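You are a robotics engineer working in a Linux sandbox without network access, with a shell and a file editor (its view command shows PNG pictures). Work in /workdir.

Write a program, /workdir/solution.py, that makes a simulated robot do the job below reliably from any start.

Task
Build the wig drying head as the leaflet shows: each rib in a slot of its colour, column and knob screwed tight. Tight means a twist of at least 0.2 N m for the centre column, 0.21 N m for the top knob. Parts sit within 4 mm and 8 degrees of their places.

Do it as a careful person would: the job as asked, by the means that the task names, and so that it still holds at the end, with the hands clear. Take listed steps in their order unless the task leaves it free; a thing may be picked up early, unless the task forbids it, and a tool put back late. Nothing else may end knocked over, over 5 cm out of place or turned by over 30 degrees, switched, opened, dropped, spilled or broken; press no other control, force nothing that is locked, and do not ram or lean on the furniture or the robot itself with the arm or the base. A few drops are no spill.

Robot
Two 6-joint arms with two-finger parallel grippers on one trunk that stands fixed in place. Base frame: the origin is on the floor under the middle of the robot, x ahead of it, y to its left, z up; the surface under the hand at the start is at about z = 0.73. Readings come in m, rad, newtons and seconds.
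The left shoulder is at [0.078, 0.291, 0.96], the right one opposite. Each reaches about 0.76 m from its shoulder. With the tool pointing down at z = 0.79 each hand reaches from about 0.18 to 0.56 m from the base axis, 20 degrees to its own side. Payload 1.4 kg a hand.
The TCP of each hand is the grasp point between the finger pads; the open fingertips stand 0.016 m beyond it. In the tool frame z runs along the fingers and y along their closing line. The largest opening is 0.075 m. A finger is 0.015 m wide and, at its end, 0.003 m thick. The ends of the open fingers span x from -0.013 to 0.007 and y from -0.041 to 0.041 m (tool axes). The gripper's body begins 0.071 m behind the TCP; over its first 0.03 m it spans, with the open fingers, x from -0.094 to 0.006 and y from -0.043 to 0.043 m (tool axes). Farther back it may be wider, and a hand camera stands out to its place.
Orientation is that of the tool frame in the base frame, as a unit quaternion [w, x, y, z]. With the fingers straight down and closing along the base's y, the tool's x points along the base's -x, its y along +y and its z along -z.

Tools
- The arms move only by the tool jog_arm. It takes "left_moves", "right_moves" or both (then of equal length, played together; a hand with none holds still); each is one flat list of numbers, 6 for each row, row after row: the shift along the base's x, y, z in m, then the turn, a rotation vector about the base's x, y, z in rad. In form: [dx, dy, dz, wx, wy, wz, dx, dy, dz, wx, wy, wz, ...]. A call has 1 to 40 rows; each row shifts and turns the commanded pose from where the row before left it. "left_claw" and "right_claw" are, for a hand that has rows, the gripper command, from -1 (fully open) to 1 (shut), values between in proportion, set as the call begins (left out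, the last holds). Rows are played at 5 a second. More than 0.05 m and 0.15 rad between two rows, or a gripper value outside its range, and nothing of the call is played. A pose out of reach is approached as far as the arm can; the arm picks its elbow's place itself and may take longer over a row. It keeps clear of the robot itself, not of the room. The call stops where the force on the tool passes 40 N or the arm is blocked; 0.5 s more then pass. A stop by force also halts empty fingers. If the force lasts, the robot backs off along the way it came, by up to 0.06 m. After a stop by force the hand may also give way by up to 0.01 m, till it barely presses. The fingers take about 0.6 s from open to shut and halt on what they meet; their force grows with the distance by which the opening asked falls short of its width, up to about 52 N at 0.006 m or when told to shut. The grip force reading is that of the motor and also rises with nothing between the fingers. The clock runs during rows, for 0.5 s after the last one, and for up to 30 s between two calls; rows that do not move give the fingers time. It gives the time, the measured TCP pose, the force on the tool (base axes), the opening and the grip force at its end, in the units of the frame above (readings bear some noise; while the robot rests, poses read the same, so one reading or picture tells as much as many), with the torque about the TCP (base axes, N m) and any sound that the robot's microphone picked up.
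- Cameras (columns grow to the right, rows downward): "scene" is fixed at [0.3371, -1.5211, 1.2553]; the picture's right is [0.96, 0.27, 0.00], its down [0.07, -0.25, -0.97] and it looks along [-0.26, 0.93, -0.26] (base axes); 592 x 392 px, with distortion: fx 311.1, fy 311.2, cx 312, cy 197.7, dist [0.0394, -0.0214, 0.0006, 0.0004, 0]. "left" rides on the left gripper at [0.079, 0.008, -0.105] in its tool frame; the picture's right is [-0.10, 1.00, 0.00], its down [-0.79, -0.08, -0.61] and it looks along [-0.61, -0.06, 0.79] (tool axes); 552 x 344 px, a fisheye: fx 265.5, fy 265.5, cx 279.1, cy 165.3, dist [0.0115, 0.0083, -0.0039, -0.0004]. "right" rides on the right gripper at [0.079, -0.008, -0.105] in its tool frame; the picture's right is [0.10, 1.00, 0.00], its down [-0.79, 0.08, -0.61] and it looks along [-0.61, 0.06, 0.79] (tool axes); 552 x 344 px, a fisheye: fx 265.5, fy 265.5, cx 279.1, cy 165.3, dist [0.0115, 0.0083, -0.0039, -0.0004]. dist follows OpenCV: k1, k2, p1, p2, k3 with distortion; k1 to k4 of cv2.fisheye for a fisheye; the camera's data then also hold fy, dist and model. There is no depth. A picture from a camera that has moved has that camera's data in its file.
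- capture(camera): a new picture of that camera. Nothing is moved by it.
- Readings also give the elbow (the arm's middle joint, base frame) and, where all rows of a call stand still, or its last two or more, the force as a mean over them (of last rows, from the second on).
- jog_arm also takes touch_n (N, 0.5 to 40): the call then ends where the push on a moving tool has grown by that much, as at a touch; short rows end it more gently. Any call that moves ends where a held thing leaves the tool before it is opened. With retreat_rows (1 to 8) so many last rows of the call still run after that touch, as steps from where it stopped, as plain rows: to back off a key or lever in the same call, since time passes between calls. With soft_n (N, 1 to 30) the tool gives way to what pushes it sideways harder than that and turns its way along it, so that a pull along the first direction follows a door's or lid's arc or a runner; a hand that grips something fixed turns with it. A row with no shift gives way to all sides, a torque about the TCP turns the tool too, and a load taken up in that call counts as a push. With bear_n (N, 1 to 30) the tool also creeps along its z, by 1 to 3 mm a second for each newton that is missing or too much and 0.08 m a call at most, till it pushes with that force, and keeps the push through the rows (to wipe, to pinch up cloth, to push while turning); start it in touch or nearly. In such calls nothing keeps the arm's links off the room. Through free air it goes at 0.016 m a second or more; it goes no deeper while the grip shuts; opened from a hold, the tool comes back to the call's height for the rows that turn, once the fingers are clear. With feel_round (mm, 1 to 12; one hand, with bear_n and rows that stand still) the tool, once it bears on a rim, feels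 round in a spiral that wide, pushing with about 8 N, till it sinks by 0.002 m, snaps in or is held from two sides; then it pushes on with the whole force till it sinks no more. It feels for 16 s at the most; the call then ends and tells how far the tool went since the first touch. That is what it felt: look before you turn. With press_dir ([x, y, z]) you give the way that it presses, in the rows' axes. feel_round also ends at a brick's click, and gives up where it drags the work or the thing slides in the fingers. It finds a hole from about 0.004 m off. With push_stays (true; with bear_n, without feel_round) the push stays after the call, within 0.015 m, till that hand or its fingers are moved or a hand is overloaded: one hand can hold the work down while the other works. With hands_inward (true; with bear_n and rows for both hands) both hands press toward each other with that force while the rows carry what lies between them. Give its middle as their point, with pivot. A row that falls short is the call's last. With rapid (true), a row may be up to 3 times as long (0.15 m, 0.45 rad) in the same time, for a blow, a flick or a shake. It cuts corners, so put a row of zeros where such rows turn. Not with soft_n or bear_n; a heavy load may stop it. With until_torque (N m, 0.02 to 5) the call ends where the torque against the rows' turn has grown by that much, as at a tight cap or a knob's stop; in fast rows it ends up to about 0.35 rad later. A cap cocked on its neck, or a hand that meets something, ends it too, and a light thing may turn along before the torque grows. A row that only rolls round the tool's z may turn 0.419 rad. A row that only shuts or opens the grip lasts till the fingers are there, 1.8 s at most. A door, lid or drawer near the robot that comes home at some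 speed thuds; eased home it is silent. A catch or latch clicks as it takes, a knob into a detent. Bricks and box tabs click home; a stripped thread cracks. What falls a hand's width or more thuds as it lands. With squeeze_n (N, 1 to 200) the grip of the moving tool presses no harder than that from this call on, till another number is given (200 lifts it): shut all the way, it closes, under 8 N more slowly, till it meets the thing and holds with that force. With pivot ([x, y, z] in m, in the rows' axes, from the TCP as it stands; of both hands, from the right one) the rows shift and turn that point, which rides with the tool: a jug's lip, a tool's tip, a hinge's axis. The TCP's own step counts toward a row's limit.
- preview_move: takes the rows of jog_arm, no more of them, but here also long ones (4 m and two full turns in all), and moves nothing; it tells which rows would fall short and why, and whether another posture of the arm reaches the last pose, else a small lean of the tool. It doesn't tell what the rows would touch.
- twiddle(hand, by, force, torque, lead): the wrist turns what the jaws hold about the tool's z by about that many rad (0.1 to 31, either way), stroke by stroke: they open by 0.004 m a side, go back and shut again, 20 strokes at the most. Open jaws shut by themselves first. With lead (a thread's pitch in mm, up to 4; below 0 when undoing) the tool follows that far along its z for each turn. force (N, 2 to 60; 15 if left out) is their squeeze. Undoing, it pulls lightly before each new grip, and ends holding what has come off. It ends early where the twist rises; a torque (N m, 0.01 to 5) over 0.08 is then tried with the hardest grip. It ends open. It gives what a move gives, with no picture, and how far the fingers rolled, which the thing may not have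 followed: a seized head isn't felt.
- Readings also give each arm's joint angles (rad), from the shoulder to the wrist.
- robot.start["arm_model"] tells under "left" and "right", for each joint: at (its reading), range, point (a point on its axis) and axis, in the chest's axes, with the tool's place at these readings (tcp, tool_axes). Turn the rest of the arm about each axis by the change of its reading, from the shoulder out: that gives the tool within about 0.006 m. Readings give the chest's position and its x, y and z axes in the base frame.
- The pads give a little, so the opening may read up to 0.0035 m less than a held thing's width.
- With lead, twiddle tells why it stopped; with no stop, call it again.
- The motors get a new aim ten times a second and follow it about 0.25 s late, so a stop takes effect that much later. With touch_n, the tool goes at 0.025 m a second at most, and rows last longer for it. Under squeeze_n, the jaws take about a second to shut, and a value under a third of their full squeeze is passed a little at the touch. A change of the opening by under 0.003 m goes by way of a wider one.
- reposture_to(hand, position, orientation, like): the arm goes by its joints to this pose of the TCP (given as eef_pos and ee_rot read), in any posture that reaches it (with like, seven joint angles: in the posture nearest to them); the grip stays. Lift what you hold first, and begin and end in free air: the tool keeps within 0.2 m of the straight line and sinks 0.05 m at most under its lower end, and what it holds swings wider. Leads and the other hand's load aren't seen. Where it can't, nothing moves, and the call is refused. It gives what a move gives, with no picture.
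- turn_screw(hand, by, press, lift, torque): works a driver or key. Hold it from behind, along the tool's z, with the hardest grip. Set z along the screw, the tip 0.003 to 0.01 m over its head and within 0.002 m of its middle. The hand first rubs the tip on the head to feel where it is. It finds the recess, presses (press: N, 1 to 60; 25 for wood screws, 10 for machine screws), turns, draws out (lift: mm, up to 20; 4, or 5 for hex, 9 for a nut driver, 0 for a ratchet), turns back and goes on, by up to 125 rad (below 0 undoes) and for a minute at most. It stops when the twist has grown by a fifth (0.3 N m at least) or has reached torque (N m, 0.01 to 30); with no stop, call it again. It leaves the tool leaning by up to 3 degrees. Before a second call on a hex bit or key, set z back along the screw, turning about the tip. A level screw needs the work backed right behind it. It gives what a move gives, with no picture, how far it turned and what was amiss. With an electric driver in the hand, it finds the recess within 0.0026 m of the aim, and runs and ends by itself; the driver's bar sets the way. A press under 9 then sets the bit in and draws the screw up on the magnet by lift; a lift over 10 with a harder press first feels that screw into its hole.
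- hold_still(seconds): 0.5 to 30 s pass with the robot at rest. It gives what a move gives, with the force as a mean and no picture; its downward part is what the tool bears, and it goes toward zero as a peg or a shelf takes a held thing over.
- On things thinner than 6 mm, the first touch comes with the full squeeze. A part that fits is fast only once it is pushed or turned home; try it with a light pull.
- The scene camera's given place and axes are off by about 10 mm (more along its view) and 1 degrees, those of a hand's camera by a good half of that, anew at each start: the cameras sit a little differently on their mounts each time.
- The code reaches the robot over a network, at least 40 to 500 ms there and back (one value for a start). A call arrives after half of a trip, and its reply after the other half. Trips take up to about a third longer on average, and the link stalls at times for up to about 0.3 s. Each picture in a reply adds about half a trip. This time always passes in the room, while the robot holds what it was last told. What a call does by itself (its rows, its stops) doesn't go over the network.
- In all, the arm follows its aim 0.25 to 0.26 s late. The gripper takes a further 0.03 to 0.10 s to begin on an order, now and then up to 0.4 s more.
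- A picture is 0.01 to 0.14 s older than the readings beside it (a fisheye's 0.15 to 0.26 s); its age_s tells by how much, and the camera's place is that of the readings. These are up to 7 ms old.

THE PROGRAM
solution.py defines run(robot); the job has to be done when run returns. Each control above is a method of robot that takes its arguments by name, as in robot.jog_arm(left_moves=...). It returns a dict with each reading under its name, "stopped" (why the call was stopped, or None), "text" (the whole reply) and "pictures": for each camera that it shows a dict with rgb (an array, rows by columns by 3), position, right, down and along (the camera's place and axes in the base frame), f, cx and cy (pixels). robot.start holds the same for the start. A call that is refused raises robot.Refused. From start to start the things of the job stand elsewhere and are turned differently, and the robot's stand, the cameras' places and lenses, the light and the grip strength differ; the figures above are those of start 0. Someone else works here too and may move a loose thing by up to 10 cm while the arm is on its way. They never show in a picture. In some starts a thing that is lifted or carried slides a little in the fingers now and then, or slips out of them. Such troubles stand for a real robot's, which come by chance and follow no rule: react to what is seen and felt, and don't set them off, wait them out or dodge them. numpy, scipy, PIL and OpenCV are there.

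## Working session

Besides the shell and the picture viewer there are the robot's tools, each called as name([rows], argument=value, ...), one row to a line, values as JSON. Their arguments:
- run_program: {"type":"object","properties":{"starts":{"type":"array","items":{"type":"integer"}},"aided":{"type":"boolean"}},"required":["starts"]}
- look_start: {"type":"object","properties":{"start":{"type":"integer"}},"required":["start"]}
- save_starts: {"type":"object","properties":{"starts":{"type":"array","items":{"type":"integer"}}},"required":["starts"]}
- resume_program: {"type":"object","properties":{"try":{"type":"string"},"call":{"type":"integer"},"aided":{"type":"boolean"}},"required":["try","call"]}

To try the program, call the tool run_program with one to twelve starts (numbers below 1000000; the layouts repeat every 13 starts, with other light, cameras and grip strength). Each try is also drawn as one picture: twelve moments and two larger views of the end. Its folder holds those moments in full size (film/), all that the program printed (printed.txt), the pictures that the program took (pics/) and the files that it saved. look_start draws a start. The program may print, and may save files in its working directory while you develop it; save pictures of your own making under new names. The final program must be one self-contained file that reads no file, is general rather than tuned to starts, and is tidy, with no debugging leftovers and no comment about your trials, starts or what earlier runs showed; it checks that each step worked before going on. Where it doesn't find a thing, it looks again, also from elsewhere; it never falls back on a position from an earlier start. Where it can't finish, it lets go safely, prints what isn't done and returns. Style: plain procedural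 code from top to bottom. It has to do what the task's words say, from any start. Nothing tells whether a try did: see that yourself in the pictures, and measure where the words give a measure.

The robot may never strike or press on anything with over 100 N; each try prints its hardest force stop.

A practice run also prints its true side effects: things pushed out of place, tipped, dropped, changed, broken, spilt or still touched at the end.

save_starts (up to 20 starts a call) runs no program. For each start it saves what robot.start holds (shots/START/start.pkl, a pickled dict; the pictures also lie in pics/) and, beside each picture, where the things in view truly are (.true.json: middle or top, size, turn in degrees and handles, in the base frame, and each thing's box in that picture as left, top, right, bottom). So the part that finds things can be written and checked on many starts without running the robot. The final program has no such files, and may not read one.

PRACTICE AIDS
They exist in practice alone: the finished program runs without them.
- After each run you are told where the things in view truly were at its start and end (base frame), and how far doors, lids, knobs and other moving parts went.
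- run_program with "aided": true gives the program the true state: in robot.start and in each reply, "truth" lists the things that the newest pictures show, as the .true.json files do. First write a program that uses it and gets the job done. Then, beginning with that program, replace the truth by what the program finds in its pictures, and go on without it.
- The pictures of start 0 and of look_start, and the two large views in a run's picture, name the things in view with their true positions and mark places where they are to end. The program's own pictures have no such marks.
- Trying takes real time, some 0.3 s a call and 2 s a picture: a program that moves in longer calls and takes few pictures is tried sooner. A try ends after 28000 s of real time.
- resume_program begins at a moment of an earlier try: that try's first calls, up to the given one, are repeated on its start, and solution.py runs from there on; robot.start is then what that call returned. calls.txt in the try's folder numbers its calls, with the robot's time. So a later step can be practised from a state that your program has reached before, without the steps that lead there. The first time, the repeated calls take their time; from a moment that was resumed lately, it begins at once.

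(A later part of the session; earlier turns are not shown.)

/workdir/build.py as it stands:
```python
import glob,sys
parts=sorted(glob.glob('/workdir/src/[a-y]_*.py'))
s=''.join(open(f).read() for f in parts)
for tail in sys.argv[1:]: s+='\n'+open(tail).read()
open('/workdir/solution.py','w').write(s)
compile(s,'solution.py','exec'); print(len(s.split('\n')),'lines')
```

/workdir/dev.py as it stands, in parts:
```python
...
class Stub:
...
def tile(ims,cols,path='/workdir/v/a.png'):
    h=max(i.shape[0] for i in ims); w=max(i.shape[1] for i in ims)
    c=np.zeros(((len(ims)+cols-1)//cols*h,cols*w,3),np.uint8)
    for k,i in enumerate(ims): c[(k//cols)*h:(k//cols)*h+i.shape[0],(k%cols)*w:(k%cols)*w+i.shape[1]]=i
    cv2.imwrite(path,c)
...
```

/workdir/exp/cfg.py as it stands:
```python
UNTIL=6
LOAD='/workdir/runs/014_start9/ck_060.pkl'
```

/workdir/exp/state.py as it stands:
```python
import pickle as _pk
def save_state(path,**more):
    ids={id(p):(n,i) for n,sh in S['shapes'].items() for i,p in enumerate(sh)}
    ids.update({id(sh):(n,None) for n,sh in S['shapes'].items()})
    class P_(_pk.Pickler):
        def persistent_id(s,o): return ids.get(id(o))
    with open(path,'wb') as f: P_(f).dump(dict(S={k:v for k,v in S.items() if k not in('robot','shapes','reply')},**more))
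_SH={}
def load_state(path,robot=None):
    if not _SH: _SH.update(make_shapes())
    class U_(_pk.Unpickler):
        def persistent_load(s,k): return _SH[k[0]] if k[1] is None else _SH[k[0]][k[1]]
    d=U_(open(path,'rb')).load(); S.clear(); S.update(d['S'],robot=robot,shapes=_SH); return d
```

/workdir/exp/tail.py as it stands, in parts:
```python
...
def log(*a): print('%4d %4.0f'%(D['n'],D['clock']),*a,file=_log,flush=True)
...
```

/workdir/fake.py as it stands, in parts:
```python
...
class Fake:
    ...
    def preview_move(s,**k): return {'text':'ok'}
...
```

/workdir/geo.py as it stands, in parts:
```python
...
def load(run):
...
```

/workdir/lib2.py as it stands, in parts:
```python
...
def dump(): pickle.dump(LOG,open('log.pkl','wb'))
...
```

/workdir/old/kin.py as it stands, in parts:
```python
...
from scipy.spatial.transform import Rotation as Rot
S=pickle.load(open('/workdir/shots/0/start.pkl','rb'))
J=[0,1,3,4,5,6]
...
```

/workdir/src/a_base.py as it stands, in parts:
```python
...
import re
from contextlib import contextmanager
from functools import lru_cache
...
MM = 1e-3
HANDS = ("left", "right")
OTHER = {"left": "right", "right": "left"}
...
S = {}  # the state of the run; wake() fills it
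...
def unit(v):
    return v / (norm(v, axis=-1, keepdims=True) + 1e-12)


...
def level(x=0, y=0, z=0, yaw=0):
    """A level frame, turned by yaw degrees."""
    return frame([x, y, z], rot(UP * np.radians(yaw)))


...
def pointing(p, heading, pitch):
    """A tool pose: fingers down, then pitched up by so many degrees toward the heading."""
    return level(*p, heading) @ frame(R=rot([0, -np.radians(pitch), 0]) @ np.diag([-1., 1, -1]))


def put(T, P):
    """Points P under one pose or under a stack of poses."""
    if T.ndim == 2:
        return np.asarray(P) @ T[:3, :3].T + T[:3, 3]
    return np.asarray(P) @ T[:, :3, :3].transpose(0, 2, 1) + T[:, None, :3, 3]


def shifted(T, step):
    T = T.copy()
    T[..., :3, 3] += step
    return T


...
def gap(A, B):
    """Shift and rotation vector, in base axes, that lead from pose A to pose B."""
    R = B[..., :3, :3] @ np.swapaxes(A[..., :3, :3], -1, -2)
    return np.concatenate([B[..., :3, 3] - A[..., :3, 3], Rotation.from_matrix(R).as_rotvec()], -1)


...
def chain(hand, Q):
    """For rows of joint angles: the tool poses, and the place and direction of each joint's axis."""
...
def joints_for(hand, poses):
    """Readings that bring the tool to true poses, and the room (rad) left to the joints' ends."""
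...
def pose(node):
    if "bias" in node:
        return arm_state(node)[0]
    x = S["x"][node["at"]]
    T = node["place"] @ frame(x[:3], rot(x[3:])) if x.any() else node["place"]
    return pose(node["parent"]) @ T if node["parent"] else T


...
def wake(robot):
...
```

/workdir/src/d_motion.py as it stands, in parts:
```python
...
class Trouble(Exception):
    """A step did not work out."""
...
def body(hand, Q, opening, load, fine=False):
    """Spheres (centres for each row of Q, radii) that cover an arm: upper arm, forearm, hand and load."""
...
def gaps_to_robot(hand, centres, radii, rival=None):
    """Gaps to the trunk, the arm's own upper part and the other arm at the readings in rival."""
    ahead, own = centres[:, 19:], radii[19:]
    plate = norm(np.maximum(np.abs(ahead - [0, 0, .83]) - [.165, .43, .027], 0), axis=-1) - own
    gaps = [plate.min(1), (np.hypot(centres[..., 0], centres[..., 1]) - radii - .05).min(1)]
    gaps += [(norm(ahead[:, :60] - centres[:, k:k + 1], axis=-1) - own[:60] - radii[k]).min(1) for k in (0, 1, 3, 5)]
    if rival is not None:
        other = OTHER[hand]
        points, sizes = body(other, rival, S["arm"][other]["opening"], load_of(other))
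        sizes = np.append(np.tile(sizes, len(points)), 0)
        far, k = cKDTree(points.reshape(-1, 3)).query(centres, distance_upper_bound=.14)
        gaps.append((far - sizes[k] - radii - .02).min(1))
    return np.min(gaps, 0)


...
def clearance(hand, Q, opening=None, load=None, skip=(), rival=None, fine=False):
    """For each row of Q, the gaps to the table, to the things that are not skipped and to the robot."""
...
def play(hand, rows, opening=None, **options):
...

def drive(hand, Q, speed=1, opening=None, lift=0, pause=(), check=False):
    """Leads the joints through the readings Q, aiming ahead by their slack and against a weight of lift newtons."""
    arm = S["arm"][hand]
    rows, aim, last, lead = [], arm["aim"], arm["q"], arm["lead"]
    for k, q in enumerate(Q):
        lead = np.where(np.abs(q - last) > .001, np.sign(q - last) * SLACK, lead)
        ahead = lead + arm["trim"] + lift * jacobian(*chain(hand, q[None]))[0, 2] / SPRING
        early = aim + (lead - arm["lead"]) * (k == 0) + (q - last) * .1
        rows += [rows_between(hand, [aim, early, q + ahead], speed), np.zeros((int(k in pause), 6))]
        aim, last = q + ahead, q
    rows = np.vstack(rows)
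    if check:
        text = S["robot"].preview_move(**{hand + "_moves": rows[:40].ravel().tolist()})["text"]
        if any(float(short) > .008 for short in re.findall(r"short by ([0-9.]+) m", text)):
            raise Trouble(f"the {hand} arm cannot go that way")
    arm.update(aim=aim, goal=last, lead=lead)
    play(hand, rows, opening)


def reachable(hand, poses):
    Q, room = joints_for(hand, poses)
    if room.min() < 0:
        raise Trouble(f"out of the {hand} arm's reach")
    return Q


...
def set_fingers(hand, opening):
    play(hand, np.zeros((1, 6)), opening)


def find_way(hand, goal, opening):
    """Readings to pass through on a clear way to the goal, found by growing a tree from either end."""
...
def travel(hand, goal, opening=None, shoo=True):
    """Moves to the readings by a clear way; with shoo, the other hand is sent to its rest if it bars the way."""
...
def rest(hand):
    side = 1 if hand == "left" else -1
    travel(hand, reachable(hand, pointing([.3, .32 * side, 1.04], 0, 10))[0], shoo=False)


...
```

```bash
cd /workdir && grep -v "^  File\|^    [a-z~^]" runs/016_start9/log.txt | cut -c1-500
```

```text
  60    0 > bring_foot
  60    0 > close_in left foot
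  61    0 PREVIEW left hand would fall short: row 1, 2 (row 1: the arm would meet the other arm; short by 0.005 m and 0.017 rad; another posture of the arm reaches the last pose)
  62   96     jog_arm l 30 [458.1  53.4 809.9] F [-3.   4.1  0.2] op 25.0  left hand out of reach, approached as far as the arm can: row 1 (row 1: the arm would meet the other arm; short by 0.004 m and 0.017 rad) | left joints allow a turn about the tool's z of: [0.524, 0.0]
  62   96 > rest right
  63   96 PREVIEW right hand would fall short: row 1 (row 1: the arm would meet the other arm; short by 0.034 m and 0.14 rad; another posture of the arm reaches the last pose)
  64   96 PREVIEW right hand would fall short: row 1 (row 1: the arm would meet the other arm; short by 0.034 m and 0.14 rad; another posture of the arm reaches the last pose)
  64   96 Traceback (most recent call last):
    D['step']=k; do(STEPS[k]); say('done',k,STEPS[k],'clock %.0f cpu %.0f'%(D['clock'],time.process_time()-D['t0']))
                 ~~^^^^^^^^^^
<run_path>.Trouble: the right arm cannot go that way

  64   96 ne 1163, in travel
<run_path>.Trouble: the right arm cannot go that way
```

```bash
cd /workdir && python3 w1.py runs/016_start9/pv_063.pkl | (head -4; tail -9); ls runs/016_start9/film
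```

```text
other [ 0.77  0.93  1.27  0.95  1.94 -1.42] [0.46 0.04 0.81]
1 [ 477.04 -110.34  877.76] [ 0.11  0.56  1.95 -0.15  0.44 -0.38] room 0.40 [87.6  60.   20.44] 210.68642824383787
2 [ 483.08 -127.79  892.22] [ 0.09  0.49  1.92  0.    0.55 -0.35] room 0.50 [115.6   60.    28.59] 210.68642824383787
3 [ 482.76 -146.57  904.86] [ 0.07  0.43  1.89  0.15  0.66 -0.33] room 0.61 [142.87  60.    36.67] 210.68642824383787
00_93s.png
01_93s.png
02_93s.png
03_93s.png
04_93s.png
05_93s.png
06_97s.png
07_97s.png
08_97s.png
09_97s.png
10_97s.png
11_97s.png
```

View /workdir/runs/016_start9/film.png

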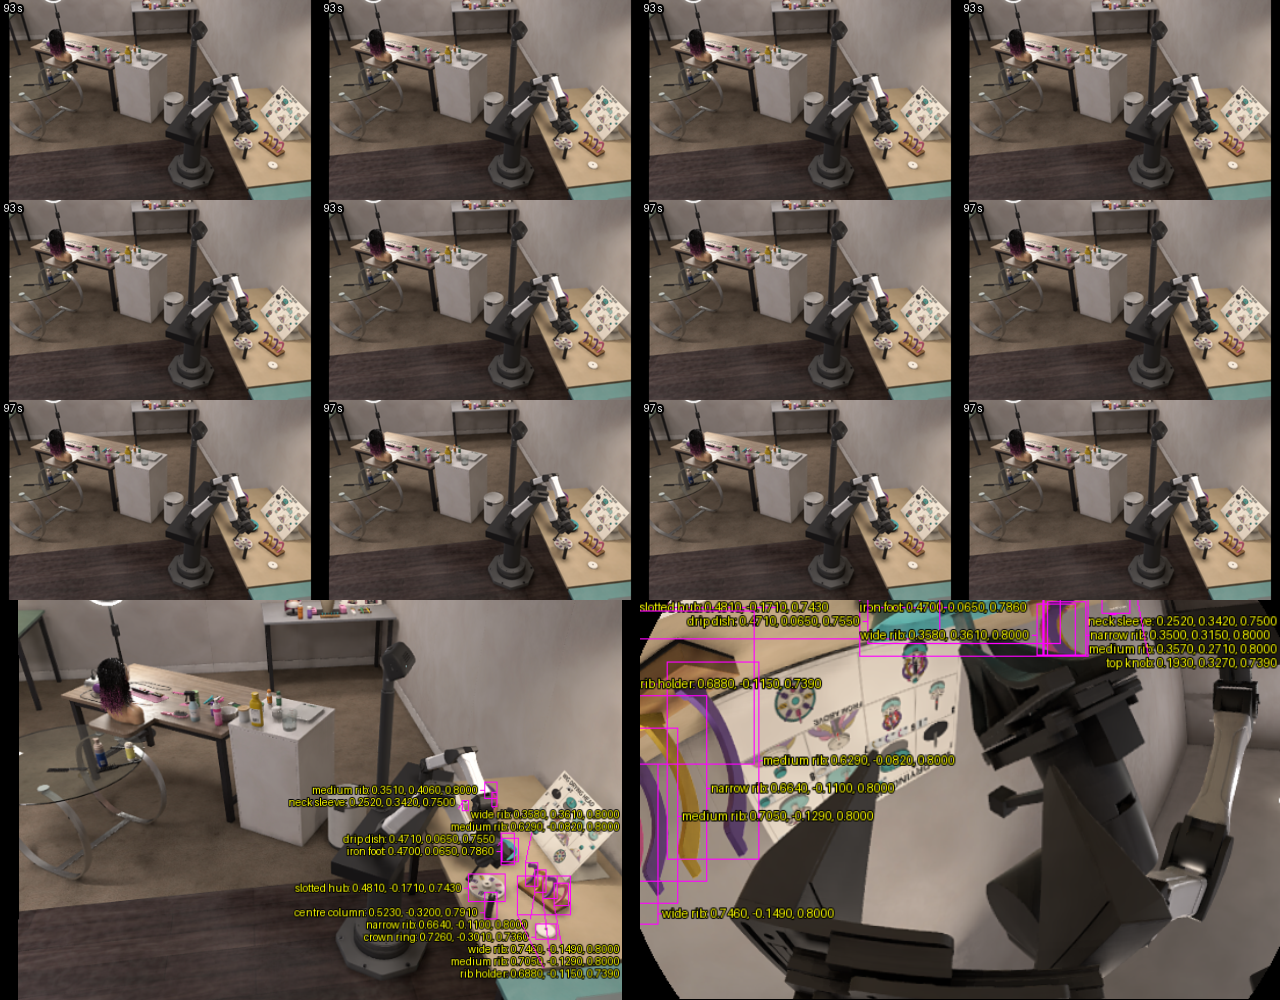

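```bash
cd /workdir && cat > exp/e2.py <<'E'
import pickle as _pk
def run(robot):
    wake(robot); dice=S['dice']; out=[]; E0=np.zeros((0,3))
    for cfg,(A,opr,opl) in enumerate([(pointing([.42,-.04,1.03],70,55),.075,.075),(pointing([.42,-.04,1.0],20,10),.075,.02),(pointing([.42,-.02,1.05],60,85),.005,.02)]):
        if cfg==0: travel(hand:='left',reachable('left',pointing([.36,.26,1.03],-30,30))[0],opl)
        else: set_fingers('left',opl)
        travel('right',reachable('right',A)[0],opr)
        qr=S['arm']['right']['q']; n=0
        while n<110:
            x,y,z,hd,pt,rl=dice.uniform([.3,-.13,.92,-130,-10,-90],[.55,.12,1.2,30,100,90])
            T=pointing([x,y,z],hd,pt)@level(yaw=rl); u=unit(dice.normal(0,1,3)+[0,1,0])
            P=[shifted(T,u*s) for s in np.linspace(.12,0,13)]
            Q,room=joints_for('left',P)
            if room.min()<.1: continue
            g=clearance('left',Q,rival=qr)[:,2]+.02
            if g[0]<.06 or g[-1]>0 or clearance('left',Q)[:,2].min()<.04: continue
            line=np.linspace(S['arm']['left']['aim'],Q[0],8)
            if clearance('left',line,rival=qr)[:,2].min()<.035: continue
            W=np.concatenate([chain('left',line)[0],np.array(P[1:])]); rows=gap(W[:-1],W[1:])
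            t=robot.preview_move(left_moves=rows.ravel().tolist())['text']; n+=1
            out.append(dict(cfg=cfg,W=W,qr=qr,text=t,opl=S['arm']['left']['opening'],opr=S['arm']['right']['opening']))
    _pk.dump(out,open('probe.pkl','wb')); _pk.dump(robot.start,open('start.pkl','wb'))
E
python3 build.py exp/e2.py
```

```text
1722 lines
```

run_program(starts=[0], aided=true)

```text
start 0: the program crashed; ended at 456 s after 115 calls; force stops 0; side effects: none; picture: runs/017_start0/film.png
truly, at the start (base frame, m): iron foot middle [0.476, 0.07, 0.786], turned -19.0 degrees; drip dish middle [0.254, 0.158, 0.739], turned -55.0 degrees; neck sleeve middle [0.234, 0.305, 0.75], turned -81.0 degrees; slotted hub middle [0.471, -0.155, 0.743], turned -39.0 degrees; narrow rib middle [0.359, 0.293, 0.8], turned 20.0 degrees; medium rib middle [0.332, 0.379, 0.8], turned 20.0 degrees; wide rib middle [0.352, 0.339, 0.8], turned 20.0 degrees; medium rib middle [0.379, 0.252, 0.8], turned 20.0 degrees; narrow rib middle [0.721, -0.094, 0.8], turned 43.0 degrees; medium rib middle [0.693, -0.058, 0.8], turned 43.0 degrees; wide rib middle [0.789, -0.153, 0.8], turned 43.0 degrees; medium rib middle [0.755, -0.124, 0.8], turned 43.0 degrees; crown ring middle [0.66, -0.273, 0.736], turned -22.0 degrees; centre column middle [0.519, -0.297, 0.791], turned -68.0 degrees; top knob middle [0.177, 0.419, 0.739], turned -21.0 degrees; rib holder middle [0.358, 0.317, 0.739], turned -70.0 degrees
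truly, at the end (base frame, m): iron foot middle [0.476, 0.07, 0.786], turned -19.0 degrees; drip dish middle [0.254, 0.158, 0.739], turned -55.0 degrees; neck sleeve middle [0.234, 0.305, 0.75], turned -81.0 degrees; slotted hub middle [0.471, -0.155, 0.743], turned -39.0 degrees; narrow rib middle [0.359, 0.293, 0.8], turned 20.0 degrees; medium rib middle [0.332, 0.379, 0.8], turned 20.0 degrees; wide rib middle [0.352, 0.339, 0.8], turned 20.0 degrees; medium rib middle [0.379, 0.252, 0.8], turned 20.0 degrees; narrow rib middle [0.721, -0.094, 0.8], turned 43.0 degrees; medium rib middle [0.693, -0.058, 0.8], turned 43.0 degrees; wide rib middle [0.789, -0.153, 0.8], turned 43.0 degrees; medium rib middle [0.755, -0.124, 0.8], turned 43.0 degrees; crown ring middle [0.66, -0.273, 0.736], turned -22.0 degrees; centre column middle [0.519, -0.297, 0.791], turned -68.0 degrees; top knob middle [0.177, 0.419, 0.739], turned -21.0 degrees; rib holder middle [0.358, 0.317, 0.739], turned -70.0 degrees
Traceback (most recent call last):
  File "solution.py", line 1706, in run
    travel('right',reachable('right',A)[0],opr)
                   ~~~~~~~~~^^^^^^^^^^^
  File "solution.py", line 1069, in reachable
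    raise Trouble(f"out of the {hand} arm's reach")
<run_path>.Trouble: out of the right arm's reach
```

```bash
cd /workdir && python3 - <<'E'
s=open('exp/e2.py').read()
s=s.replace("(pointing([.42,-.04,1.0],20,10),.075,.02)","(pointing([.40,-.05,.97],20,20),.075,.02)")
s=s.replace("    _pk.dump(out,open('probe.pkl','wb')); _pk.dump(robot.start,open('start.pkl','wb'))","        _pk.dump(out,open('probe.pkl','wb')); _pk.dump(robot.start,open('start.pkl','wb'))")
open('exp/e2.py','w').write(s)
exec(open('dev.py').read())
wake(Stub(pickle.load(open('shots/0/start.pkl','rb'))))
for A in (pointing([.42,-.04,1.03],70,55),pointing([.40,-.05,.97],20,20),pointing([.42,-.02,1.05],60,85)): print(joints_for('right',A))
E
python3 build.py exp/e2.py
```

```text
(array([[ 0.45,  0.12,  1.72,  0.5 ,  0.96, -0.51]]), array([0.93]))
(array([[0.64, 0.43, 1.33, 1.04, 1.67, 0.28]]), array([0.49]))
(array([[ 0.46, -0.04,  2.29, -0.58,  0.99, -0.06]]), array([0.77]))
1722 lines
```

run_program(starts=[0])

```text
start 0: the program ran to its end; ended at 1062 s after 340 calls; force stops 0; side effects: none; picture: runs/018_start0/film.png
truly, at the start (base frame, m): iron foot middle [0.476, 0.07, 0.786], turned -19.0 degrees; drip dish middle [0.254, 0.158, 0.739], turned -55.0 degrees; neck sleeve middle [0.234, 0.305, 0.75], turned -81.0 degrees; slotted hub middle [0.471, -0.155, 0.743], turned -39.0 degrees; narrow rib middle [0.359, 0.293, 0.8], turned 20.0 degrees; medium rib middle [0.332, 0.379, 0.8], turned 20.0 degrees; wide rib middle [0.352, 0.339, 0.8], turned 20.0 degrees; medium rib middle [0.379, 0.252, 0.8], turned 20.0 degrees; narrow rib middle [0.721, -0.094, 0.8], turned 43.0 degrees; medium rib middle [0.693, -0.058, 0.8], turned 43.0 degrees; wide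 rib middle [0.789, -0.153, 0.8], turned 43.0 degrees; medium rib middle [0.755, -0.124, 0.8], turned 43.0 degrees; crown ring middle [0.66, -0.273, 0.736], turned -22.0 degrees; centre column middle [0.519, -0.297, 0.791], turned -68.0 degrees; top knob middle [0.177, 0.419, 0.739], turned -21.0 degrees; rib holder middle [0.358, 0.317, 0.739], turned -70.0 degrees
truly, at the end (base frame, m): iron foot middle [0.476, 0.07, 0.786], turned -19.0 degrees; drip dish middle [0.254, 0.158, 0.739], turned -55.0 degrees; neck sleeve middle [0.234, 0.305, 0.75], turned -81.0 degrees; slotted hub middle [0.471, -0.155, 0.743], turned -39.0 degrees; narrow rib middle [0.359, 0.293, 0.8], turned 20.0 degrees; medium rib middle [0.332, 0.379, 0.8], turned 20.0 degrees; wide rib middle [0.352, 0.339, 0.8], turned 20.0 degrees; medium rib middle [0.379, 0.252, 0.8], turned 20.0 degrees; narrow rib middle [0.721, -0.094, 0.8], turned 43.0 degrees; medium rib middle [0.693, -0.058, 0.8], turned 43.0 degrees; wide rib middle [0.789, -0.153, 0.8], turned 43.0 degrees; medium rib middle [0.755, -0.124, 0.8], turned 43.0 degrees; crown ring middle [0.66, -0.273, 0.736], turned -22.0 degrees; centre column middle [0.519, -0.297, 0.791], turned -68.0 degrees; top knob middle [0.177, 0.419, 0.739], turned -21.0 degrees; rib holder middle [0.358, 0.317, 0.739], turned -70.0 degrees
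```

```bash
cd /workdir && cat > w2.py <<'E'
exec(open('dev.py').read())
import re
out=pickle.load(open('runs/018_start0/probe.pkl','rb')); wake(Stub(pickle.load(open('runs/018_start0/start.pkl','rb'))))
for o in out[:4]: print(o['text'])
B=[]
for o in out:
    m=re.search(r'\(row (\d+): ([^;]*); short by ([0-9.]+) m',o['text'])
    if not m: 
        k=len(o['W'])-1; T=o['W'][-1]; hit=False
    else:
        k=int(m[1]); sh=float(m[3]); hit=True
        if 'other arm' not in m[2] or k<8: print('odd',o['text'][:150]); continue
        T=shifted(o['W'][k],unit(o['W'][k-1][:3,3]-o['W'][k][:3,3])*sh)
    Q,room=joints_for('left',T); c,rad=body('left',Q,o['opl'],np.zeros((0,3)),True); p,sz=body('right',o['qr'],o['opr'],np.zeros((0,3)),True)
    dd=norm(c[0][:,None]-p[0][None],axis=-1)-rad[:,None]-sz[None]
    i1,i2=np.unravel_index(np.argmin(dd),dd.shape); U=chain('right',o['qr'][None])[0][0]
    B.append(dict(o,hit=hit,T=T,U=U,ql=Q[0],gap=dd.min(),a=put(inv(T),c[0][i1]),b=put(inv(U),p[0][i2]),i1=i1,i2=i2))
pickle.dump(B,open('v/B.pkl','wb'))
g=np.array([b['gap'] for b in B if b['hit']])*1e3; print(len(g),np.percentile(g,[0,5,25,50,75,90,95,100]), 'nohit',np.array([b['gap'] for b in B if not b['hit']])*1e3)
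for b in sorted(B,key=lambda b:-b['gap'])[:25]: print(b['cfg'],'%.0f'%(b['gap']*1e3),b['i1'],(b['a']*1e3).round(),b['i2'],(b['b']*1e3).round())
E
python3 w2.py
```

```text
every row is in reach
left hand would fall short: row 18, 19 (row 18: the arm would meet the other arm; short by 0.012 m and 0.0 rad; no clear posture reaches the last pose from here)
left hand would fall short: row 18, 19 (row 18: the arm would meet the other arm; short by 0.009 m and 0.0 rad; no clear posture reaches the last pose from here; it does with the tool turned by [0.035, -0.07, -0.244] rad about the base axes)
left hand would fall short: row 14, 15, 16, 17, 18, 19 (row 14: the arm would meet the other arm; short by 0.008 m and 0.0 rad; no clear posture reaches the last pose from here; it does with the tool turned by [0.209, -0.14, 0.052] rad about the base axes)
194 [-19.55  -6.69   2.11   7.98  17.81  26.49  29.77  44.35] nohit [-13.75 -18.1   -7.49 -13.07   0.43 -16.75  -9.93  -1.06 -13.92 -20.79 -15.7   -7.09 -24.63  -0.79   0.62  -4.97 -18.83  -6.08  -1.95  -4.15  -6.09   0.66  -0.49 -10.64
  -8.01  -4.17  -0.59 -16.7   -1.17  -9.58  -8.46 -17.99  -7.01  -2.51  -0.75  -9.85 -13.52 -24.21  -6.22 -13.83 -12.78 -18.72  -7.76  -8.01 -10.48 -11.93 -14.93 -12.82
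  -9.75  -0.63 -18.17 -17.32 -21.92 -17.11  -8.16  -5.2   -4.89 -26.52 -10.09  -7.12 -18.91 -14.79 -19.37 -14.78  -8.08 -11.82  -5.67  -8.75 -11.63 -17.81 -16.31  -3.56
  -3.58  -3.61 -13.19 -16.82  -4.13 -11.77  -4.14 -20.22  -9.17 -14.54 -18.47  -2.39  -3.63  -3.5   -6.45 -27.69 -18.47  -3.07  -0.53 -11.63 -15.54  -4.44 -10.82 -17.88
 -14.48 -10.11 -16.51 -14.03  -2.28  -1.28 -21.25 -28.15 -13.82  -5.31  -2.65 -14.55 -14.99  -0.81  -1.12 -23.08  -0.46  -5.46 -19.19  -3.46 -20.71 -21.93 -16.4  -13.26
  -4.66  -3.81  -4.08 -19.03 -16.12 -15.81 -18.37  -3.55 -11.89 -14.88  -2.53  -7.22 -20.84 -15.46  -7.4   -1.36]
1 44 450 [-14. -16.  -2.] 41 [-94.  21. -85.]
0 40 18 [ -83.    3. -166.] 382 [-64.  66. -65.]
0 38 41 [-94.  21. -85.] 161 [-18.  42.  -6.]
0 34 18 [ -66.   33. -166.] 382 [-64.  66. -65.]
1 33 583 [-35. -25. -32.] 18 [ -82.   11. -166.]
0 32 382 [-64.  65. -65.] 204 [-4. 40. 17.]
0 32 18 [ -55.   38. -166.] 46 [-94.  48. -72.]
1 32 465 [-10. -15.   6.] 18 [ -82.   11. -166.]
0 31 18 [ -83.    4. -166.] 315 [-25.  48. -19.]
0 30 663 [-64. -65. -65.] 204 [-4. 40. 17.]
1 30 582 [-45. -30. -45.] 17 [ -64.    2. -203.]
0 29 422 [  9.  65. -65.] 162 [-14.  44.  -2.]
0 29 18 [ -81.   14. -166.] 46 [-94.  48. -72.]
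2 28 18 [ -74.   26. -166.] 301 [-30.  15. -25.]
0 28 18 [ -81.  -15. -166.] 382 [-64.  66. -65.]
0 27 18 [ -33.   38. -166.] 291 [-45.  57. -45.]
1 27 115 [ 10. -48. -72.] 398 [-35.  66. -65.]
0 27 18 [ -81.   14. -166.] 382 [-64.  66. -65.]
0 27 693 [  9. -65. -65.] 371 [  9.  64. -45.]
1 27 555 [  9. -13.  16.] 18 [ -82.   11. -166.]
1 26 26 [-94. -48. -72.] 17 [ -64.    2. -203.]
0 26 18 [ -67.  -32. -166.] 382 [-64.  66. -65.]
0 25 398 [-35.  65. -65.] 221 [-2. 40. 17.]
1 25 547 [ 10. -15.   6.] 18 [ -82.   11. -166.]
1 25 643 [ -4. -35. -45.] 18 [ -82.   11. -166.]
```

```bash
cd /workdir && cat > w3.py <<'E'
exec(open('dev.py').read())
B=pickle.load(open('v/B.pkl','rb')); wake(Stub(pickle.load(open('runs/018_start0/start.pkl','rb'))))
def cat(i,p):
    if i<16: return 'fore'
    if i<18: return 'wr4'
    if i==18: return 'wr5'
    if i<22: return 'cam%d'%i
    if p[2]<-.0715: return 'body'
    if p[2]<-.04: return 'root'
    return 'tip'
from collections import defaultdict
H=defaultdict(list); N=defaultdict(list)
for b in B:
    (H if b['hit'] else N)[tuple(sorted([cat(b['i1'],b['a']),cat(b['i2'],b['b'])]))].append(round(b['gap']*1e3))
for k in sorted(set(H)|set(N)): print(k,sorted(H[k]),'| free',sorted(N[k]))
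E
python3 w3.py
```

```text
('body', 'body') [2, 2, 4, 5, 5, 6, 6, 7, 7, 7, 7, 10, 11, 13, 13, 14, 15, 21, 21] | free []
('body', 'cam20') [] | free [-20, -19, -15, -15, -12, -8, -7, -7, -1]
('body', 'cam21') [] | free [-18, -17, -17, -16, -16, -16, -15, -15, -15, -13, -13, -13, -13, -12, -12, -12, -9, -7, -7, -6, -4, -4, -4, 0, 0]
('body', 'fore') [-5, 7] | free []
('body', 'root') [2, 3, 3, 4, 4, 4, 5, 5, 7, 7, 8, 9, 9, 13, 15, 15, 16, 18, 27] | free []
('body', 'tip') [1, 1, 1, 2, 2, 2, 2, 2, 3, 3, 3, 4, 4, 5, 5, 6, 7, 8, 8, 8, 9, 13, 14, 14, 18, 19, 20, 38, 44] | free []
('body', 'wr4') [4, 6, 11, 13, 15, 18, 20, 26] | free []
('body', 'wr5') [-15, -14, -9, -8, -5, 0, 0, 1, 1, 2, 2, 2, 3, 4, 5, 9, 13, 14, 14, 15, 16, 17, 17, 18, 19, 19, 19, 20, 22, 29, 32] | free [-4, -1, -1, 0]
('cam19', 'root') [-2] | free [-8]
('cam19', 'tip') [-8, -7, -6, 1, 1, 5] | free [-25, -17, -3]
('cam20', 'cam21') [] | free [-28]
('cam20', 'root') [-14] | free [-27, -22, -17, -13, -3]
('cam20', 'tip') [-20, 2] | free [-28, -24, -19, -18, -18, -17, -16, -15, -14, -14, -12, -11, -8, -6, -5, -5, -4, -4, -2, -1, 1]
('cam20', 'wr5') [] | free [-18]
('cam21', 'cam21') [1] | free []
('cam21', 'fore') [-11, -1] | free []
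('cam21', 'root') [] | free [-21, -15, -14, -10, -10, -10, -10, -9, -8, -3, -2, -1, -1, -1, 1]
('cam21', 'tip') [-13, -1, 18] | free [-23, -22, -21, -21, -21, -19, -19, -19, -19, -18, -18, -18, -18, -17, -16, -16, -15, -14, -14, -14, -14, -12, -11, -10, -10, -10, -8, -8, -7, -7, -6, -6, -5, -5, -5, -5, -4, -4, -4, -4, -4, -3, -2, -1, -1, -1]
('cam21', 'wr4') [8] | free []
('cam21', 'wr5') [-7] | free []
('fore', 'tip') [-3, 6, 12] | free []
('root', 'root') [8, 27] | free []
('root', 'tip') [1, 2, 2, 3, 5, 14, 19, 25, 29, 30, 32] | free []
('root', 'wr4') [30] | free []
('root', 'wr5') [-5, 11, 23, 25, 26, 27, 27, 28, 34, 40] | free []
('tip', 'tip') [1] | free []
('tip', 'wr4') [-3, 11, 13, 14, 16, 17, 18] | free []
('tip', 'wr5') [-5, -4, -4, -3, 1, 1, 2, 2, 3, 5, 8, 8, 9, 11, 11, 11, 14, 17, 17, 18, 19, 20, 20, 22, 22, 23, 25, 25, 27, 28, 31, 32, 33] | free [-6, -4, -3, -3, -1]
```

```bash
cd /workdir && cat > ed.py <<'E'
def sub(path,a,b,n=1):
    path=path if '/' in path else [f for f in __import__('glob').glob('/workdir/src/%s_*.py'%path)][0]
    s=open(path).read(); assert s.count(a)>=1,(path,a); assert n==0 or s.count(a)==1,('many',path,a); open(path,'w').write(s.replace(a,b))
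def redo(path,name,new):
    """replace a whole top-level def"""
    import re,glob
    path=glob.glob('/workdir/src/%s_*.py'%path)[0]; s=open(path).read()
    m=re.search(r'^def %s\(.*?(?=\n\n\n|\Z)'%name,s,re.S|re.M); assert m,name
    tail=s[m.end():]
    open(path,'w').write(s[:m.start()]+new.strip('\n')+(tail if tail else '\n') if new.strip() else s[:m.start()]+tail.lstrip('\n'))
E
python3 - <<'E'
from ed import *
sub('a',"import re\n","")
sub('d','''    if check:
        text = S["robot"].preview_move(**{hand + "_moves": rows[:40].ravel().tolist()})["text"]
        if any(float(short) > .008 for short in re.findall(r"short by ([0-9.]+) m", text)):
            raise Trouble(f"the {hand} arm cannot go that way")
''','')
sub('d',", pause=(), check=False)",", pause=())")
sub('d','''    rows = np.vstack(rows)
    arm.update(aim=aim, goal=last, lead=lead)
    play(hand, rows, opening)''','''    arm.update(aim=aim, goal=last, lead=lead)
    play(hand, np.vstack(rows), opening)''')
sub('d','''        sizes = np.append(np.tile(sizes, len(points)), 0)
        far, k = cKDTree(points.reshape(-1, 3)).query(centres, distance_upper_bound=.14)
        gaps.append((far - sizes[k] - radii - .02).min(1))
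''','''        radii = radii.copy()
        radii[16:19] = sizes[16:19] = .052  # the robot keeps well away from its wrists
        tree = cKDTree(points[:, 22:].reshape(-1, 3))
        gaps.append((tree.query(centres, distance_upper_bound=.14)[0] - radii - .02).min(1))
        gaps += [(norm(centres - centre, axis=-1) - size - radii - .02).min(1)
                 for centre, size in zip(points[:, 9:22].reshape(-1, 3), np.tile(sizes[9:22], len(points)))]
''')
redo('d','travel','''
def untangle():
    """Parts the two hands by a small step, in the first direction that the robot allows."""
    steps = unit(S["dice"].normal(size=(60, 3))) * .03
    moves = []
    for hand in HANDS:
        arm, rival = S["arm"][hand], S["arm"][OTHER[hand]]["q"]
        now = clearance(hand, arm["q"], rival=rival)[0]
        if now[2] > min(.03, clearance(hand, arm["q"])[0, 2] - MM):
            return
        Q, room = joints_for(hand, [shifted(pose(S["tool"][hand]), step) for step in steps])
        for q, gaps in zip(Q[room > .02], clearance(hand, Q, rival=rival)[room > .02]):
            if (gaps > np.minimum(now, [.01, .01, 1])).all():
                moves.append((gaps[2] - now[2] - .02 * (S["held"][hand] is not None), hand, q))
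    for _, hand, q in sorted(moves, key=lambda move: -move[0])[:30:2]:
        with suppress(Trouble):
            return drive(hand, [q], .4)


def travel(hand, goal, opening=None, shoo=True):
    """Moves to the readings by a clear way; with shoo, the other hand is sent to its rest if it bars the way."""
    arm = S["arm"][hand]
    arm["trim"] = arm["trim"] * .6
    for attempt in range(3):
        try:
            way = find_way(hand, goal, arm["opening"] if opening is None else opening)
            return drive(hand, way, opening=opening, pause=range(len(way)))
        except Trouble:
            if attempt == 1 + shoo:
                raise
        untangle()
        if shoo and attempt == 0:
            rest(OTHER[hand])
''')
sub('a',"from contextlib import contextmanager","from contextlib import contextmanager, suppress")
E
python3 build.py exp/tail.py
```

```text
1789 lines
```

resume_program(try="014_start9", call=60, aided=true)

```text
start 9: the program ran to its end; ended at 270 s after 103 calls; force stops 0; side effects: dh column is still touched; picture: runs/019_start9/film.png
truly, at the start (base frame, m): iron foot middle [0.47, 0.065, 0.786], turned -55.0 degrees; drip dish middle [0.254, 0.158, 0.739], turned -55.0 degrees; neck sleeve middle [0.252, 0.342, 0.75], turned -27.0 degrees; slotted hub middle [0.481, -0.171, 0.743], turned -55.0 degrees; narrow rib middle [0.35, 0.315, 0.8], turned 3.0 degrees; medium rib middle [0.351, 0.406, 0.8], turned 3.0 degrees; wide rib middle [0.358, 0.361, 0.8], turned 3.0 degrees; medium rib middle [0.357, 0.271, 0.8], turned 3.0 degrees; narrow rib middle [0.664, -0.11, 0.8], turned 58.0 degrees; medium rib middle [0.629, -0.082, 0.8], turned 58.0 degrees; wide rib middle [0.746, -0.149, 0.8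], turned 58.0 degrees; medium rib middle [0.705, -0.129, 0.8], turned 58.0 degrees; crown ring middle [0.726, -0.301, 0.736], turned -61.0 degrees; centre column middle [0.523, -0.32, 0.791], turned -47.0 degrees; top knob middle [0.193, 0.327, 0.739], turned -45.0 degrees; rib holder middle [0.357, 0.338, 0.739], turned -87.0 degrees
truly, at the end (base frame, m): iron foot middle [0.313, 0.048, 0.786], turned -67.0 degrees; drip dish middle [0.314, 0.048, 0.755], turned -154.0 degrees; slotted hub middle [0.313, 0.048, 0.817], turned -68.0 degrees; narrow rib middle [0.35, 0.315, 0.8], turned 3.0 degrees; medium rib middle [0.351, 0.406, 0.8], turned 3.0 degrees; wide rib middle [0.358, 0.361, 0.8], turned 3.0 degrees; medium rib middle [0.357, 0.271, 0.8], turned 3.0 degrees; narrow rib middle [0.664, -0.11, 0.8], turned 58.0 degrees; medium rib middle [0.629, -0.082, 0.8], turned 58.0 degrees; wide rib middle [0.746, -0.149, 0.8], turned 58.0 degrees; medium rib middle [0.705, -0.129, 0.8], turned 58.0 degrees; crown ring middle [0.726, -0.301, 0.736], turned -61.0 degrees; centre column middle [0.313, 0.047, 0.907], turned -175.0 degrees; top knob middle [0.193, 0.327, 0.739], turned -45.0 degrees; rib holder middle [0.357, 0.338, 0.739], turned -87.0 degrees; leaflet middle [0.716, 0.235, 0.863], turned -55.0 degrees
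74 done 2 foot clock 120 cpu 7
107 done 3 sleeve clock 173 cpu 22
145 done 4 hub clock 237 cpu 42
163 ine 1622, in mount
    screw_in(hand, thing, base, seat)
    ~~~~~~~~^^^^^^^^^^^^^^^^^^^^^^^^^
  File "solution.py", line 1765, in g
    return f(*a,**k)
  File "solution.py", line 1602, in screw_in
    raise Trouble("stop")
<run_path>.Trouble: stop
```

```bash
cd /workdir && cat > lg.sh <<'E'
#!/bin/bash
# lg.sh run from to [width]
d=$(ls -d /workdir/runs/$(printf %03d ${1%%_*})_*$([[ $1 == *_* ]] && echo start${1##*_}) | head -1)
grep -v "^  File\|^    [a-z~^]\|^$" $d/log.txt | awk -v a=$2 -v b=$3 '$1>=a && $1<=b' | sed -E 's/ \| (left|right) joints allow[^|]*//g; s/(left|right) joints allow[^|]*//; s/; (pu|ye|pi)[0-9]+\b//g; s/ +/ /g; s/jog_arm //' | cut -c1-${4:-170}
E
chmod +x lg.sh; ./lg.sh 19 60 165
```

```text
 60 0 > bring_foot
 60 0 > close_in left foot
 61 101 l 26 [468.7 60. 859.2] F [ 2.5 -1.6 0.5] op 25.0 
 62 101 look l fing 57; foot 67 e[ 2 -6 0]; dish 87 e[ 1 -5 1]; hold 86; hub 92 e[-1 -6 0]; crow 50 e[ -2 -11 1]; hold 87 e[ -1 -10 0]
 63 104 l 3 [469.6 63.1 833. ] F [ 4.3 -2.1 1.9] op 25.0 
 64 104 look l fing 57; foot 65 e[ 2 -6 0]; dish 90 e[ 1 -5 1]; hold 88; hub 91 e[-1 -6 0]; crow 47 e[ -2 -10 1]; hold 87 e[ -1 -10 0]
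 65 106 l 2 [470.4 64.4 812. ] F [ 1.2 -0.9 1.3] op 25.0 
 66 108 l 1 [470.4 63.9 811.9] F [ 1.8 -1.4 2.3] op 8.8 
 67 108 l 1 [470.2 63.7 812.3] F [-5.7 3.2 -1.4] op 8.8 
 68 111 l 8 [468.7 64.6 816.8] F [ -4. 2.5 -18.8] op 8.8 
 69 114 l 15 [325.3 39. 818. ] F [ 5.2 -2.8 -17.8] op 8.8 
 70 116 l 7 [311.9 45.5 812.3] F [1.2 1.4 2.9] op 8.8 
 71 117 l 1 [312.6 46.2 812.6] F [-3.6 3.3 -1.3] op 8.8 
 71 117 > let_go left
 72 118 l 1 [313. 46.3 812.7] F [-0.1 0.4 -1. ] op 24.8 
 73 120 l 3 [312. 44.5 849.2] F [ 0.6 -0.1 -2.7] op 24.8 
 74 120 look l fing 56; foot 70 e[ 1 -3 0]; dish 89 e[ 1 -3 1]; hold 90; slee 53 e[ 5 -2 0]; knob 88 e[ 4 -0 0]; hub 88 e[-1 -6 0]; colu 72 e[-3 -7 0]; crow 88 e[ -3 -10 
 74 120 done 2 foot clock 120 cpu 7
 74 120 > install sleeve
 74 120 > pick left sleeve
 74 120 > close_in left sleeve
 75 128 l 17 [252.3 340.6 812. ] F [-1.5 -2.2 1.7] op 48.2 
 76 128 look l fing 82; hold 94 e[ 3 -2 0]; slee 71 e[ 4 -2 0]; knob 66 e[ 3 -0 0]
 77 130 l 3 [249.5 344. 784.2] F [ 0.9 -0.6 1.8] op 48.2 
 78 130 look l fing 84; hold 91 e[ 4 -2 -0]; slee 76 e[ 4 -2 0]; knob 58 e[ 3 -0 0]
 79 132 l 2 [250.8 344.7 764.6] F [0. 0.3 1.6] op 48.2 
 80 132 l 1 [251.7 343.8 765.3] F [-1. -0.2 -0.4] op 48.2 
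 81 134 l 1 [253.3 344.7 765.8] F [-2. -1.5 0.5] op 28.4 
 82 134 l 1 [252.9 345.1 765.8] F [ 0.5 -0.2 0.1] op 28.4 
 83 136 l 3 [255.1 346. 790.3] F [-0.1 -0.6 -3.7] op 28.4 
 83 136 > mount left sleeve
 84 140 l 17 [317.7 47.6 893.3] F [-2.5 2.4 -1.5] op 28.4 
 84 140 > watch right sleeve foot
 85 145 r 5 [318.7 -62.2 918.9] F [ 0.5 -0.4 -1.6] op 75.1 
 86 145 look r fing 97; foot 85 e[ 0 -3 -0]; dish 74 e[ 0 -3 0]; hold 88 e[ 4 -2 -0]; slee 65 e[-1 -6 1]; knob 98 e[3 0 0]
 87 145 look l fing 60; foot 57 e[ 0 -3 -0]; dish 90 e[-0 -3 1]; hold 88 e[ 3 -2 -0]; slee 76 e[-0 -2 0]; knob 92 e[ 2 -0 0]; hub 79 e[-2 -5 -0]; colu 99 e[-3 -6 0]; crow
 87 145 > thread_in left sleeve foot
 87 145 > line_up left sleeve
 88 149 l 6 [312.2 53.8 870. ] F [ 0.4 -0.6 1.9] op 28.4 
 89 149 look r fing 99; foot 87 e[ 0 -3 -0]; dish 83 e[ 0 -3 1]; hold 94 e[ 4 -3 -0]; slee 72 e[ 0 -3 1]; knob 97 e[ 2 -0 0]
 90 149 look l fing 59; foot 63 e[ 0 -3 -0]; dish 94 e[-0 -3 1]; hold 87 e[ 3 -2 -0]; slee 73 e[ 0 -3 0]; knob 95 e[ 2 -0 0]; hub 86 e[-2 -5 -0]; colu 99 e[-3 -6 0]; crow
 91 152 l 5 [312.3 53.3 871. ] F [0.6 1.1 1. ] op 28.4 
 92 154 l 4 [311.1 52.4 869.4] F [ 2.2 -0.2 1.9] op 28.4 
 93 156 l 5 [312.7 52.9 869.8] F [ 0.5 -0.5 1.4] op 28.4 
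 94 156 look r fing 96; foot 81 e[ 0 -3 -0]; dish 80 e[-0 -3 1]; hold 93 e[ 3 -2 -0]; slee 83 e[ 1 -3 0]; knob 98 e[ 2 -0 0]
 95 156 look l fing 59; foot 65 e[ 0 -3 -0]; dish 94 e[-0 -2 1]; hold 85 e[ 3 -2 -0]; slee 75 e[ 0 -3 0]; knob 90 e[ 2 -0 0]; hub 85 e[-2 -5 -0]; colu 98 e[-3 -6 0]; crow
 96 159 l 5 [311.6 52.1 871.2] F [0.1 1.2 1.8] op 28.4 
 97 160 l 4 [311.9 51.8 870.5] F [1.3 0.4 1.1] op 28.4 
 98 162 l 5 [312.2 52.6 870.5] F [-0.6 -0.5 1.1] op 28.4 
 99 162 look r fing 96; foot 79 e[ 0 -3 -0]; dish 81 e[-0 -3 0]; hold 92 e[ 3 -2 -0]; slee 72 e[-0 -2 1]; knob 96 e[ 2 -0 0]
 100 162 look l fing 57; foot 57 e[ 0 -3 -0]; dish 91 e[-0 -2 1]; hold 84 e[ 3 -2 -0]; slee 76 e[-0 -2 1]; knob 96 e[ 2 -0 0]; hub 85 e[-2 -5 -0]; colu 98 e[-3 -6 0]; cro
 101 165 l 2 [311.6 54.6 865.3] F [0.8 0.7 4.8] op 28.4 
 102 168 l 12 [315.1 48.4 853.8] F [ 5.3 -3. -0.9] op 28.4 
 102 168 standing [-1.2 1. 53.5] lean 0.3
 103 170 l 7 [314.3 47.8 801.5] F [ 1.8 -1.9 6.4] op 28.4 
 104 170 l 1 [313.8 47.6 802. ] F [ 0.4 -0.3 0.6] op 28.4 
 104 170 > let_go left
 105 172 l 1 [313.8 47.5 802. ] F [ 0. -0.2 -0.6] op 40.8 
 106 173 l 3 [315.6 48.1 838.3] F [-0.9 0.4 -1.8] op 40.8 
 107 173 look r fing 90; foot 76 e[ 0 -3 -0]; dish 89 e[-0 -2 0]; hold 81 e[ 3 -2 -0]; slee 92 e[-1 -2 -1]; knob 97 e[ 2 -0 0]
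 107 173 standing [-0.5 -0.7 0.2] lean 0.5
 107 173 done 3 sleeve clock 173 cpu 22
 107 173 > install hub
 107 173 > pick right hub
 107 173 > close_in right hub
 108 181 r 15 [ 479.1 -172.7 807. ] F [-5.2 -1.8 -0.2] op 51.8 
 109 181 look r fing 83; hub 95 e[-2 -5 0]; colu 79 e[-3 -6 0]; crow 40 e[-3 -9 1]; hold 98 e[-2 -8 -0]
 110 183 r 2 [ 477.8 -169.3 781. ] F [0.9 0.2 1.7] op 51.8 
 111 183 look r fing 84; hub 90 e[-2 -5 0]; colu 92 e[-3 -6 0]; hold 98 e[-2 -8 -0]
 112 185 r 2 [ 478. -168.7 760.3] F [ 1.8 -0.2 1.7] op 51.8 
 113 186 r 1 [ 478. -168.5 759.6] F [ 0.1 -1.6 0.8] op 35.8 
 114 187 r 1 [ 478.7 -169.7 760. ] F [ 1. -0.4 0.6] op 35.8 
 115 188 r 3 [ 477.5 -171.3 777.9] F [-4.8 -1.8 -2.9] op 35.8 
 115 188 > mount right hub
 115 188 > rest left
 116 192 l 11 [ 294.7 320.5 1036.8] F [ 0.6 -2.1 -0.3] op 40.8 
 117 195 r 12 [304.2 53.7 881.7] F [ 1. 0.6 -0.1] op 35.8 
 117 195 > watch left hub foot
 118 202 l 16 [349.2 169.8 919.6] F [0. 0. 1.3] op 74.8 
 119 202 look l fing 84; foot 84 e[ 0 -3 -0]; dish 91 e[-0 -2 1]; slee 59 e[-1 -3 -0]; hub 90 e[ 0 -3 -0]; colu 88 e[-3 -6 0]; crow 70 e[ -1 -11 1]; hold 87 e[-2 -8 0]
 120 202 look r fing 93; dish 57 e[-0 -2 0]; hold 87 e[ 3 -3 -0]; hub 78 e[ 0 -2 -0]; hold 93
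 120 202 > thread_in right hub foot
 120 202 > line_up right hub
 121 206 r 5 [303.5 52.8 859.8] F [-0.1 -0.7 0.9] op 35.8 
 122 208 r 5 [303. 53.8 862.6] F [ 0.2 -1.7 -0.2] op 35.8 
 123 209 r 5 [303.8 54.2 862.6] F [0.5 0.9 0.8] op 35.8 
 124 209 look l fing 80; dish 91 e[-0 -2 0]; slee 48 e[-1 -3 -0]; hub 87 e[ 0 -2 0]; colu 91 e[-3 -6 0]; crow 73 e[ -1 -11 1]; hold 93
 125 209 look r fing 88; dish 85 e[-0 -2 0]; hold 97 e[ 3 -3 -0]; hub 84 e[ 0 -2 0]; crow 38 e[ -1 -11 1]; hold 74
 126 213 r 5 [303.4 54.3 861.2] F [ 1.3 1.2 -1. ] op 35.8 
 127 215 r 5 [304.7 55. 866.1] F [-1.2 -2.7 0.2] op 35.8 
 128 216 r 5 [303.5 54.3 865.2] F [ 0.5 -1.4 0.2] op 35.8 
 129 216 look l fing 78; foot 62 e[ 0 -2 -0]; dish 91 e[-0 -2 0]; slee 44 e[ 0 -2 -2]; hub 88 e[ 0 -2 1]; colu 85 e[-3 -6 0]; crow 68 e[ -1 -11 1]; hold 84
 130 216 look r fing 86; dish 87 e[-0 -2 0]; hold 87 e[ 3 -3 -0]; hub 80 e[ 0 -2 0]; crow 40 e[ -2 -11 1]; hold 86
 131 220 r 5 [303.6 55. 865.4] F [ 1.2 -1.4 0.2] op 35.8 
 132 220 look l fing 77; foot 44 e[ 0 -2 -0]; dish 93 e[-0 -2 0]; slee 52 e[ 0 -1 -2]; hub 89 e[ 1 -2 -0]; colu 88 e[-4 -6 0]; crow 71 e[ -2 -11 1]; hold 93
 133 220 look r fing 84; dish 87 e[-0 -2 0]; hold 81 e[ 3 -3 -0]; hub 76 e[ 1 -2 -0]; crow 42 e[ -2 -10 1]; hold 80
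 134 224 r 5 [303.4 54.8 863.6] F [ 0.9 0.7 -0.3] op 35.8 
 135 226 r 5 [303.2 54.7 862.7] F [-1. -2.8 0.2] op 35.8 
 136 227 r 5 [303.2 55. 864.5] F [-1.2 -3. -0.6] op 35.8 
 137 227 look l fing 78; foot 66 e[ 0 -2 -0]; dish 90 e[-0 -2 0]; slee 54 e[ 0 -1 -2]; hub 90 e[ 1 -1 -0]; colu 89 e[-4 -6 0]; crow 71 e[ -2 -10 1]; hold 92
 138 227 look r fing 85; dish 87 e[-0 -2 0]; hold 92 e[ 3 -3 -0]; hub 81 e[ 1 -2 -0]; crow 50 e[ -2 -10 1]; hold 90
 139 230 r 2 [302.7 54.5 859.5] F [-0.4 -2.9 2.3] op 35.8 
 140 233 r 10 [308.1 53.3 851.7] F [2.6 0.2 0.2] op 35.8 
 140 233 standing [-0.5 0.2 17.3] lean 0.5
 141 234 r 3 [308.4 53.6 834.8] F [ 0.7 -1.1 4.6] op 35.8 
 142 235 r 1 [308.6 53.5 835.6] F [-0.2 -0.8 -0.5] op 35.8 
 142 235 > let_go right
 143 236 r 1 [307.7 54.3 835.9] F [ 0.2 0.1 -0.7] op 47.8 
 144 237 r 3 [309.2 58.1 878.3] F [ 0.2 -1.5 -1.5] op 47.8 
 145 237 look l fing 82; dish 87 e[ 0 -2 0]; hub 88 e[ 1 -2 -0]; colu 93 e[-4 -6 0]; crow 74 e[ -2 -10 1]; hold 90
 145 237 standing [0.2 0. 0.7] lean 0.4
 145 237 done 4 hub clock 237 cpu 42
 145 237 > install column
 145 237 > pick right column
 145 237 > close_in right column
 146 243 r 18 [ 526.1 -321.3 872. ] F [ 6.8 0.3 -0.2] op 40.8 
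 147 243 look r fing 61; dish 99 e[ 0 -2 0]; slee 64 e[ 2 -1 -1]; hub 92 e[ 1 -2 -0]; colu 76 e[-4 -6 0]; crow 94 e[-3 -9 1]; hold 96 e[-1 -8 0]
 148 246 r 3 [ 528.3 -320.8 847.1] F [2. 0.3 1.5] op 40.8 
 149 246 look r fing 68; dish 99 e[ 0 -2 0]; slee 32 e[ 2 -1 -1]; hub 98 e[ 1 -2 0]; colu 88 e[-4 -6 0]; crow 89 e[-3 -9 1]; hold 96 e[-1 -8 0]
 150 248 r 2 [ 527.8 -317.9 826.3] F [ 0.5 -0.4 0.6] op 40.8 
 151 248 r 1 [ 524.1 -320.3 822.8] F [-2.7 0.8 -0.4] op 40.8 
 152 250 r 1 [ 524.2 -320.6 822.9] F [-2.2 -0.6 1.5] op 23.7 
 153 250 r 1 [ 524.6 -319.4 823.3] F [-7.7 -0.4 -0.9] op 23.7 
 154 252 r 3 [ 525.1 -318.3 845.3] F [-0.8 0.1 -2.4] op 23.7 
 154 252 > mount right column
 155 256 r 19 [305. 52. 947.7] F [5.9 4.5 1. ] op 23.7 
 155 256 > watch left column foot
 156 263 l 3 [316. 174.3 934.6] F [ 4.8 1.3 -0.4] op 74.8 
 157 263 look l fing 88; dish 94 e[ 0 -2 0]; hub 90 e[ 1 -2 0]; colu 83 e[ 1 -1 1]; crow 79 e[-3 -9 1]; hold 93
 158 263 look r fing 76; dish 65 e[ 0 -2 0]; hub 89 e[ 1 -2 0]; colu 90 e[ 1 -1 1]; hold 93
 158 263 > screw_in right column foot
 158 263 > line_up right column
 159 266 r 4 [307. 51.8 938.2] F [0.4 0.1 0.7] op 23.7 
 160 268 r 5 [308.9 53. 941.3] F [ 0.6 -0.3 0.5] op 23.7 
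 161 269 r 5 [308.4 51.9 940.4] F [0.1 1. 1.4] op 23.7 
 162 269 look l fing 84; dish 95 e[ 0 -2 0]; hub 87 e[ 1 -2 0]; colu 69 e[ 0 -2 -0]; crow 82 e[-3 -9 1]; hold 94
 163 269 look r fing 74; dish 65 e[ 0 -2 0]; hub 91 e[ 1 -2 0]; colu 93 e[ 1 -2 1]; hold 92
 163 269 Traceback (most recent call last):
 163 269 ine 1622, in mount
```

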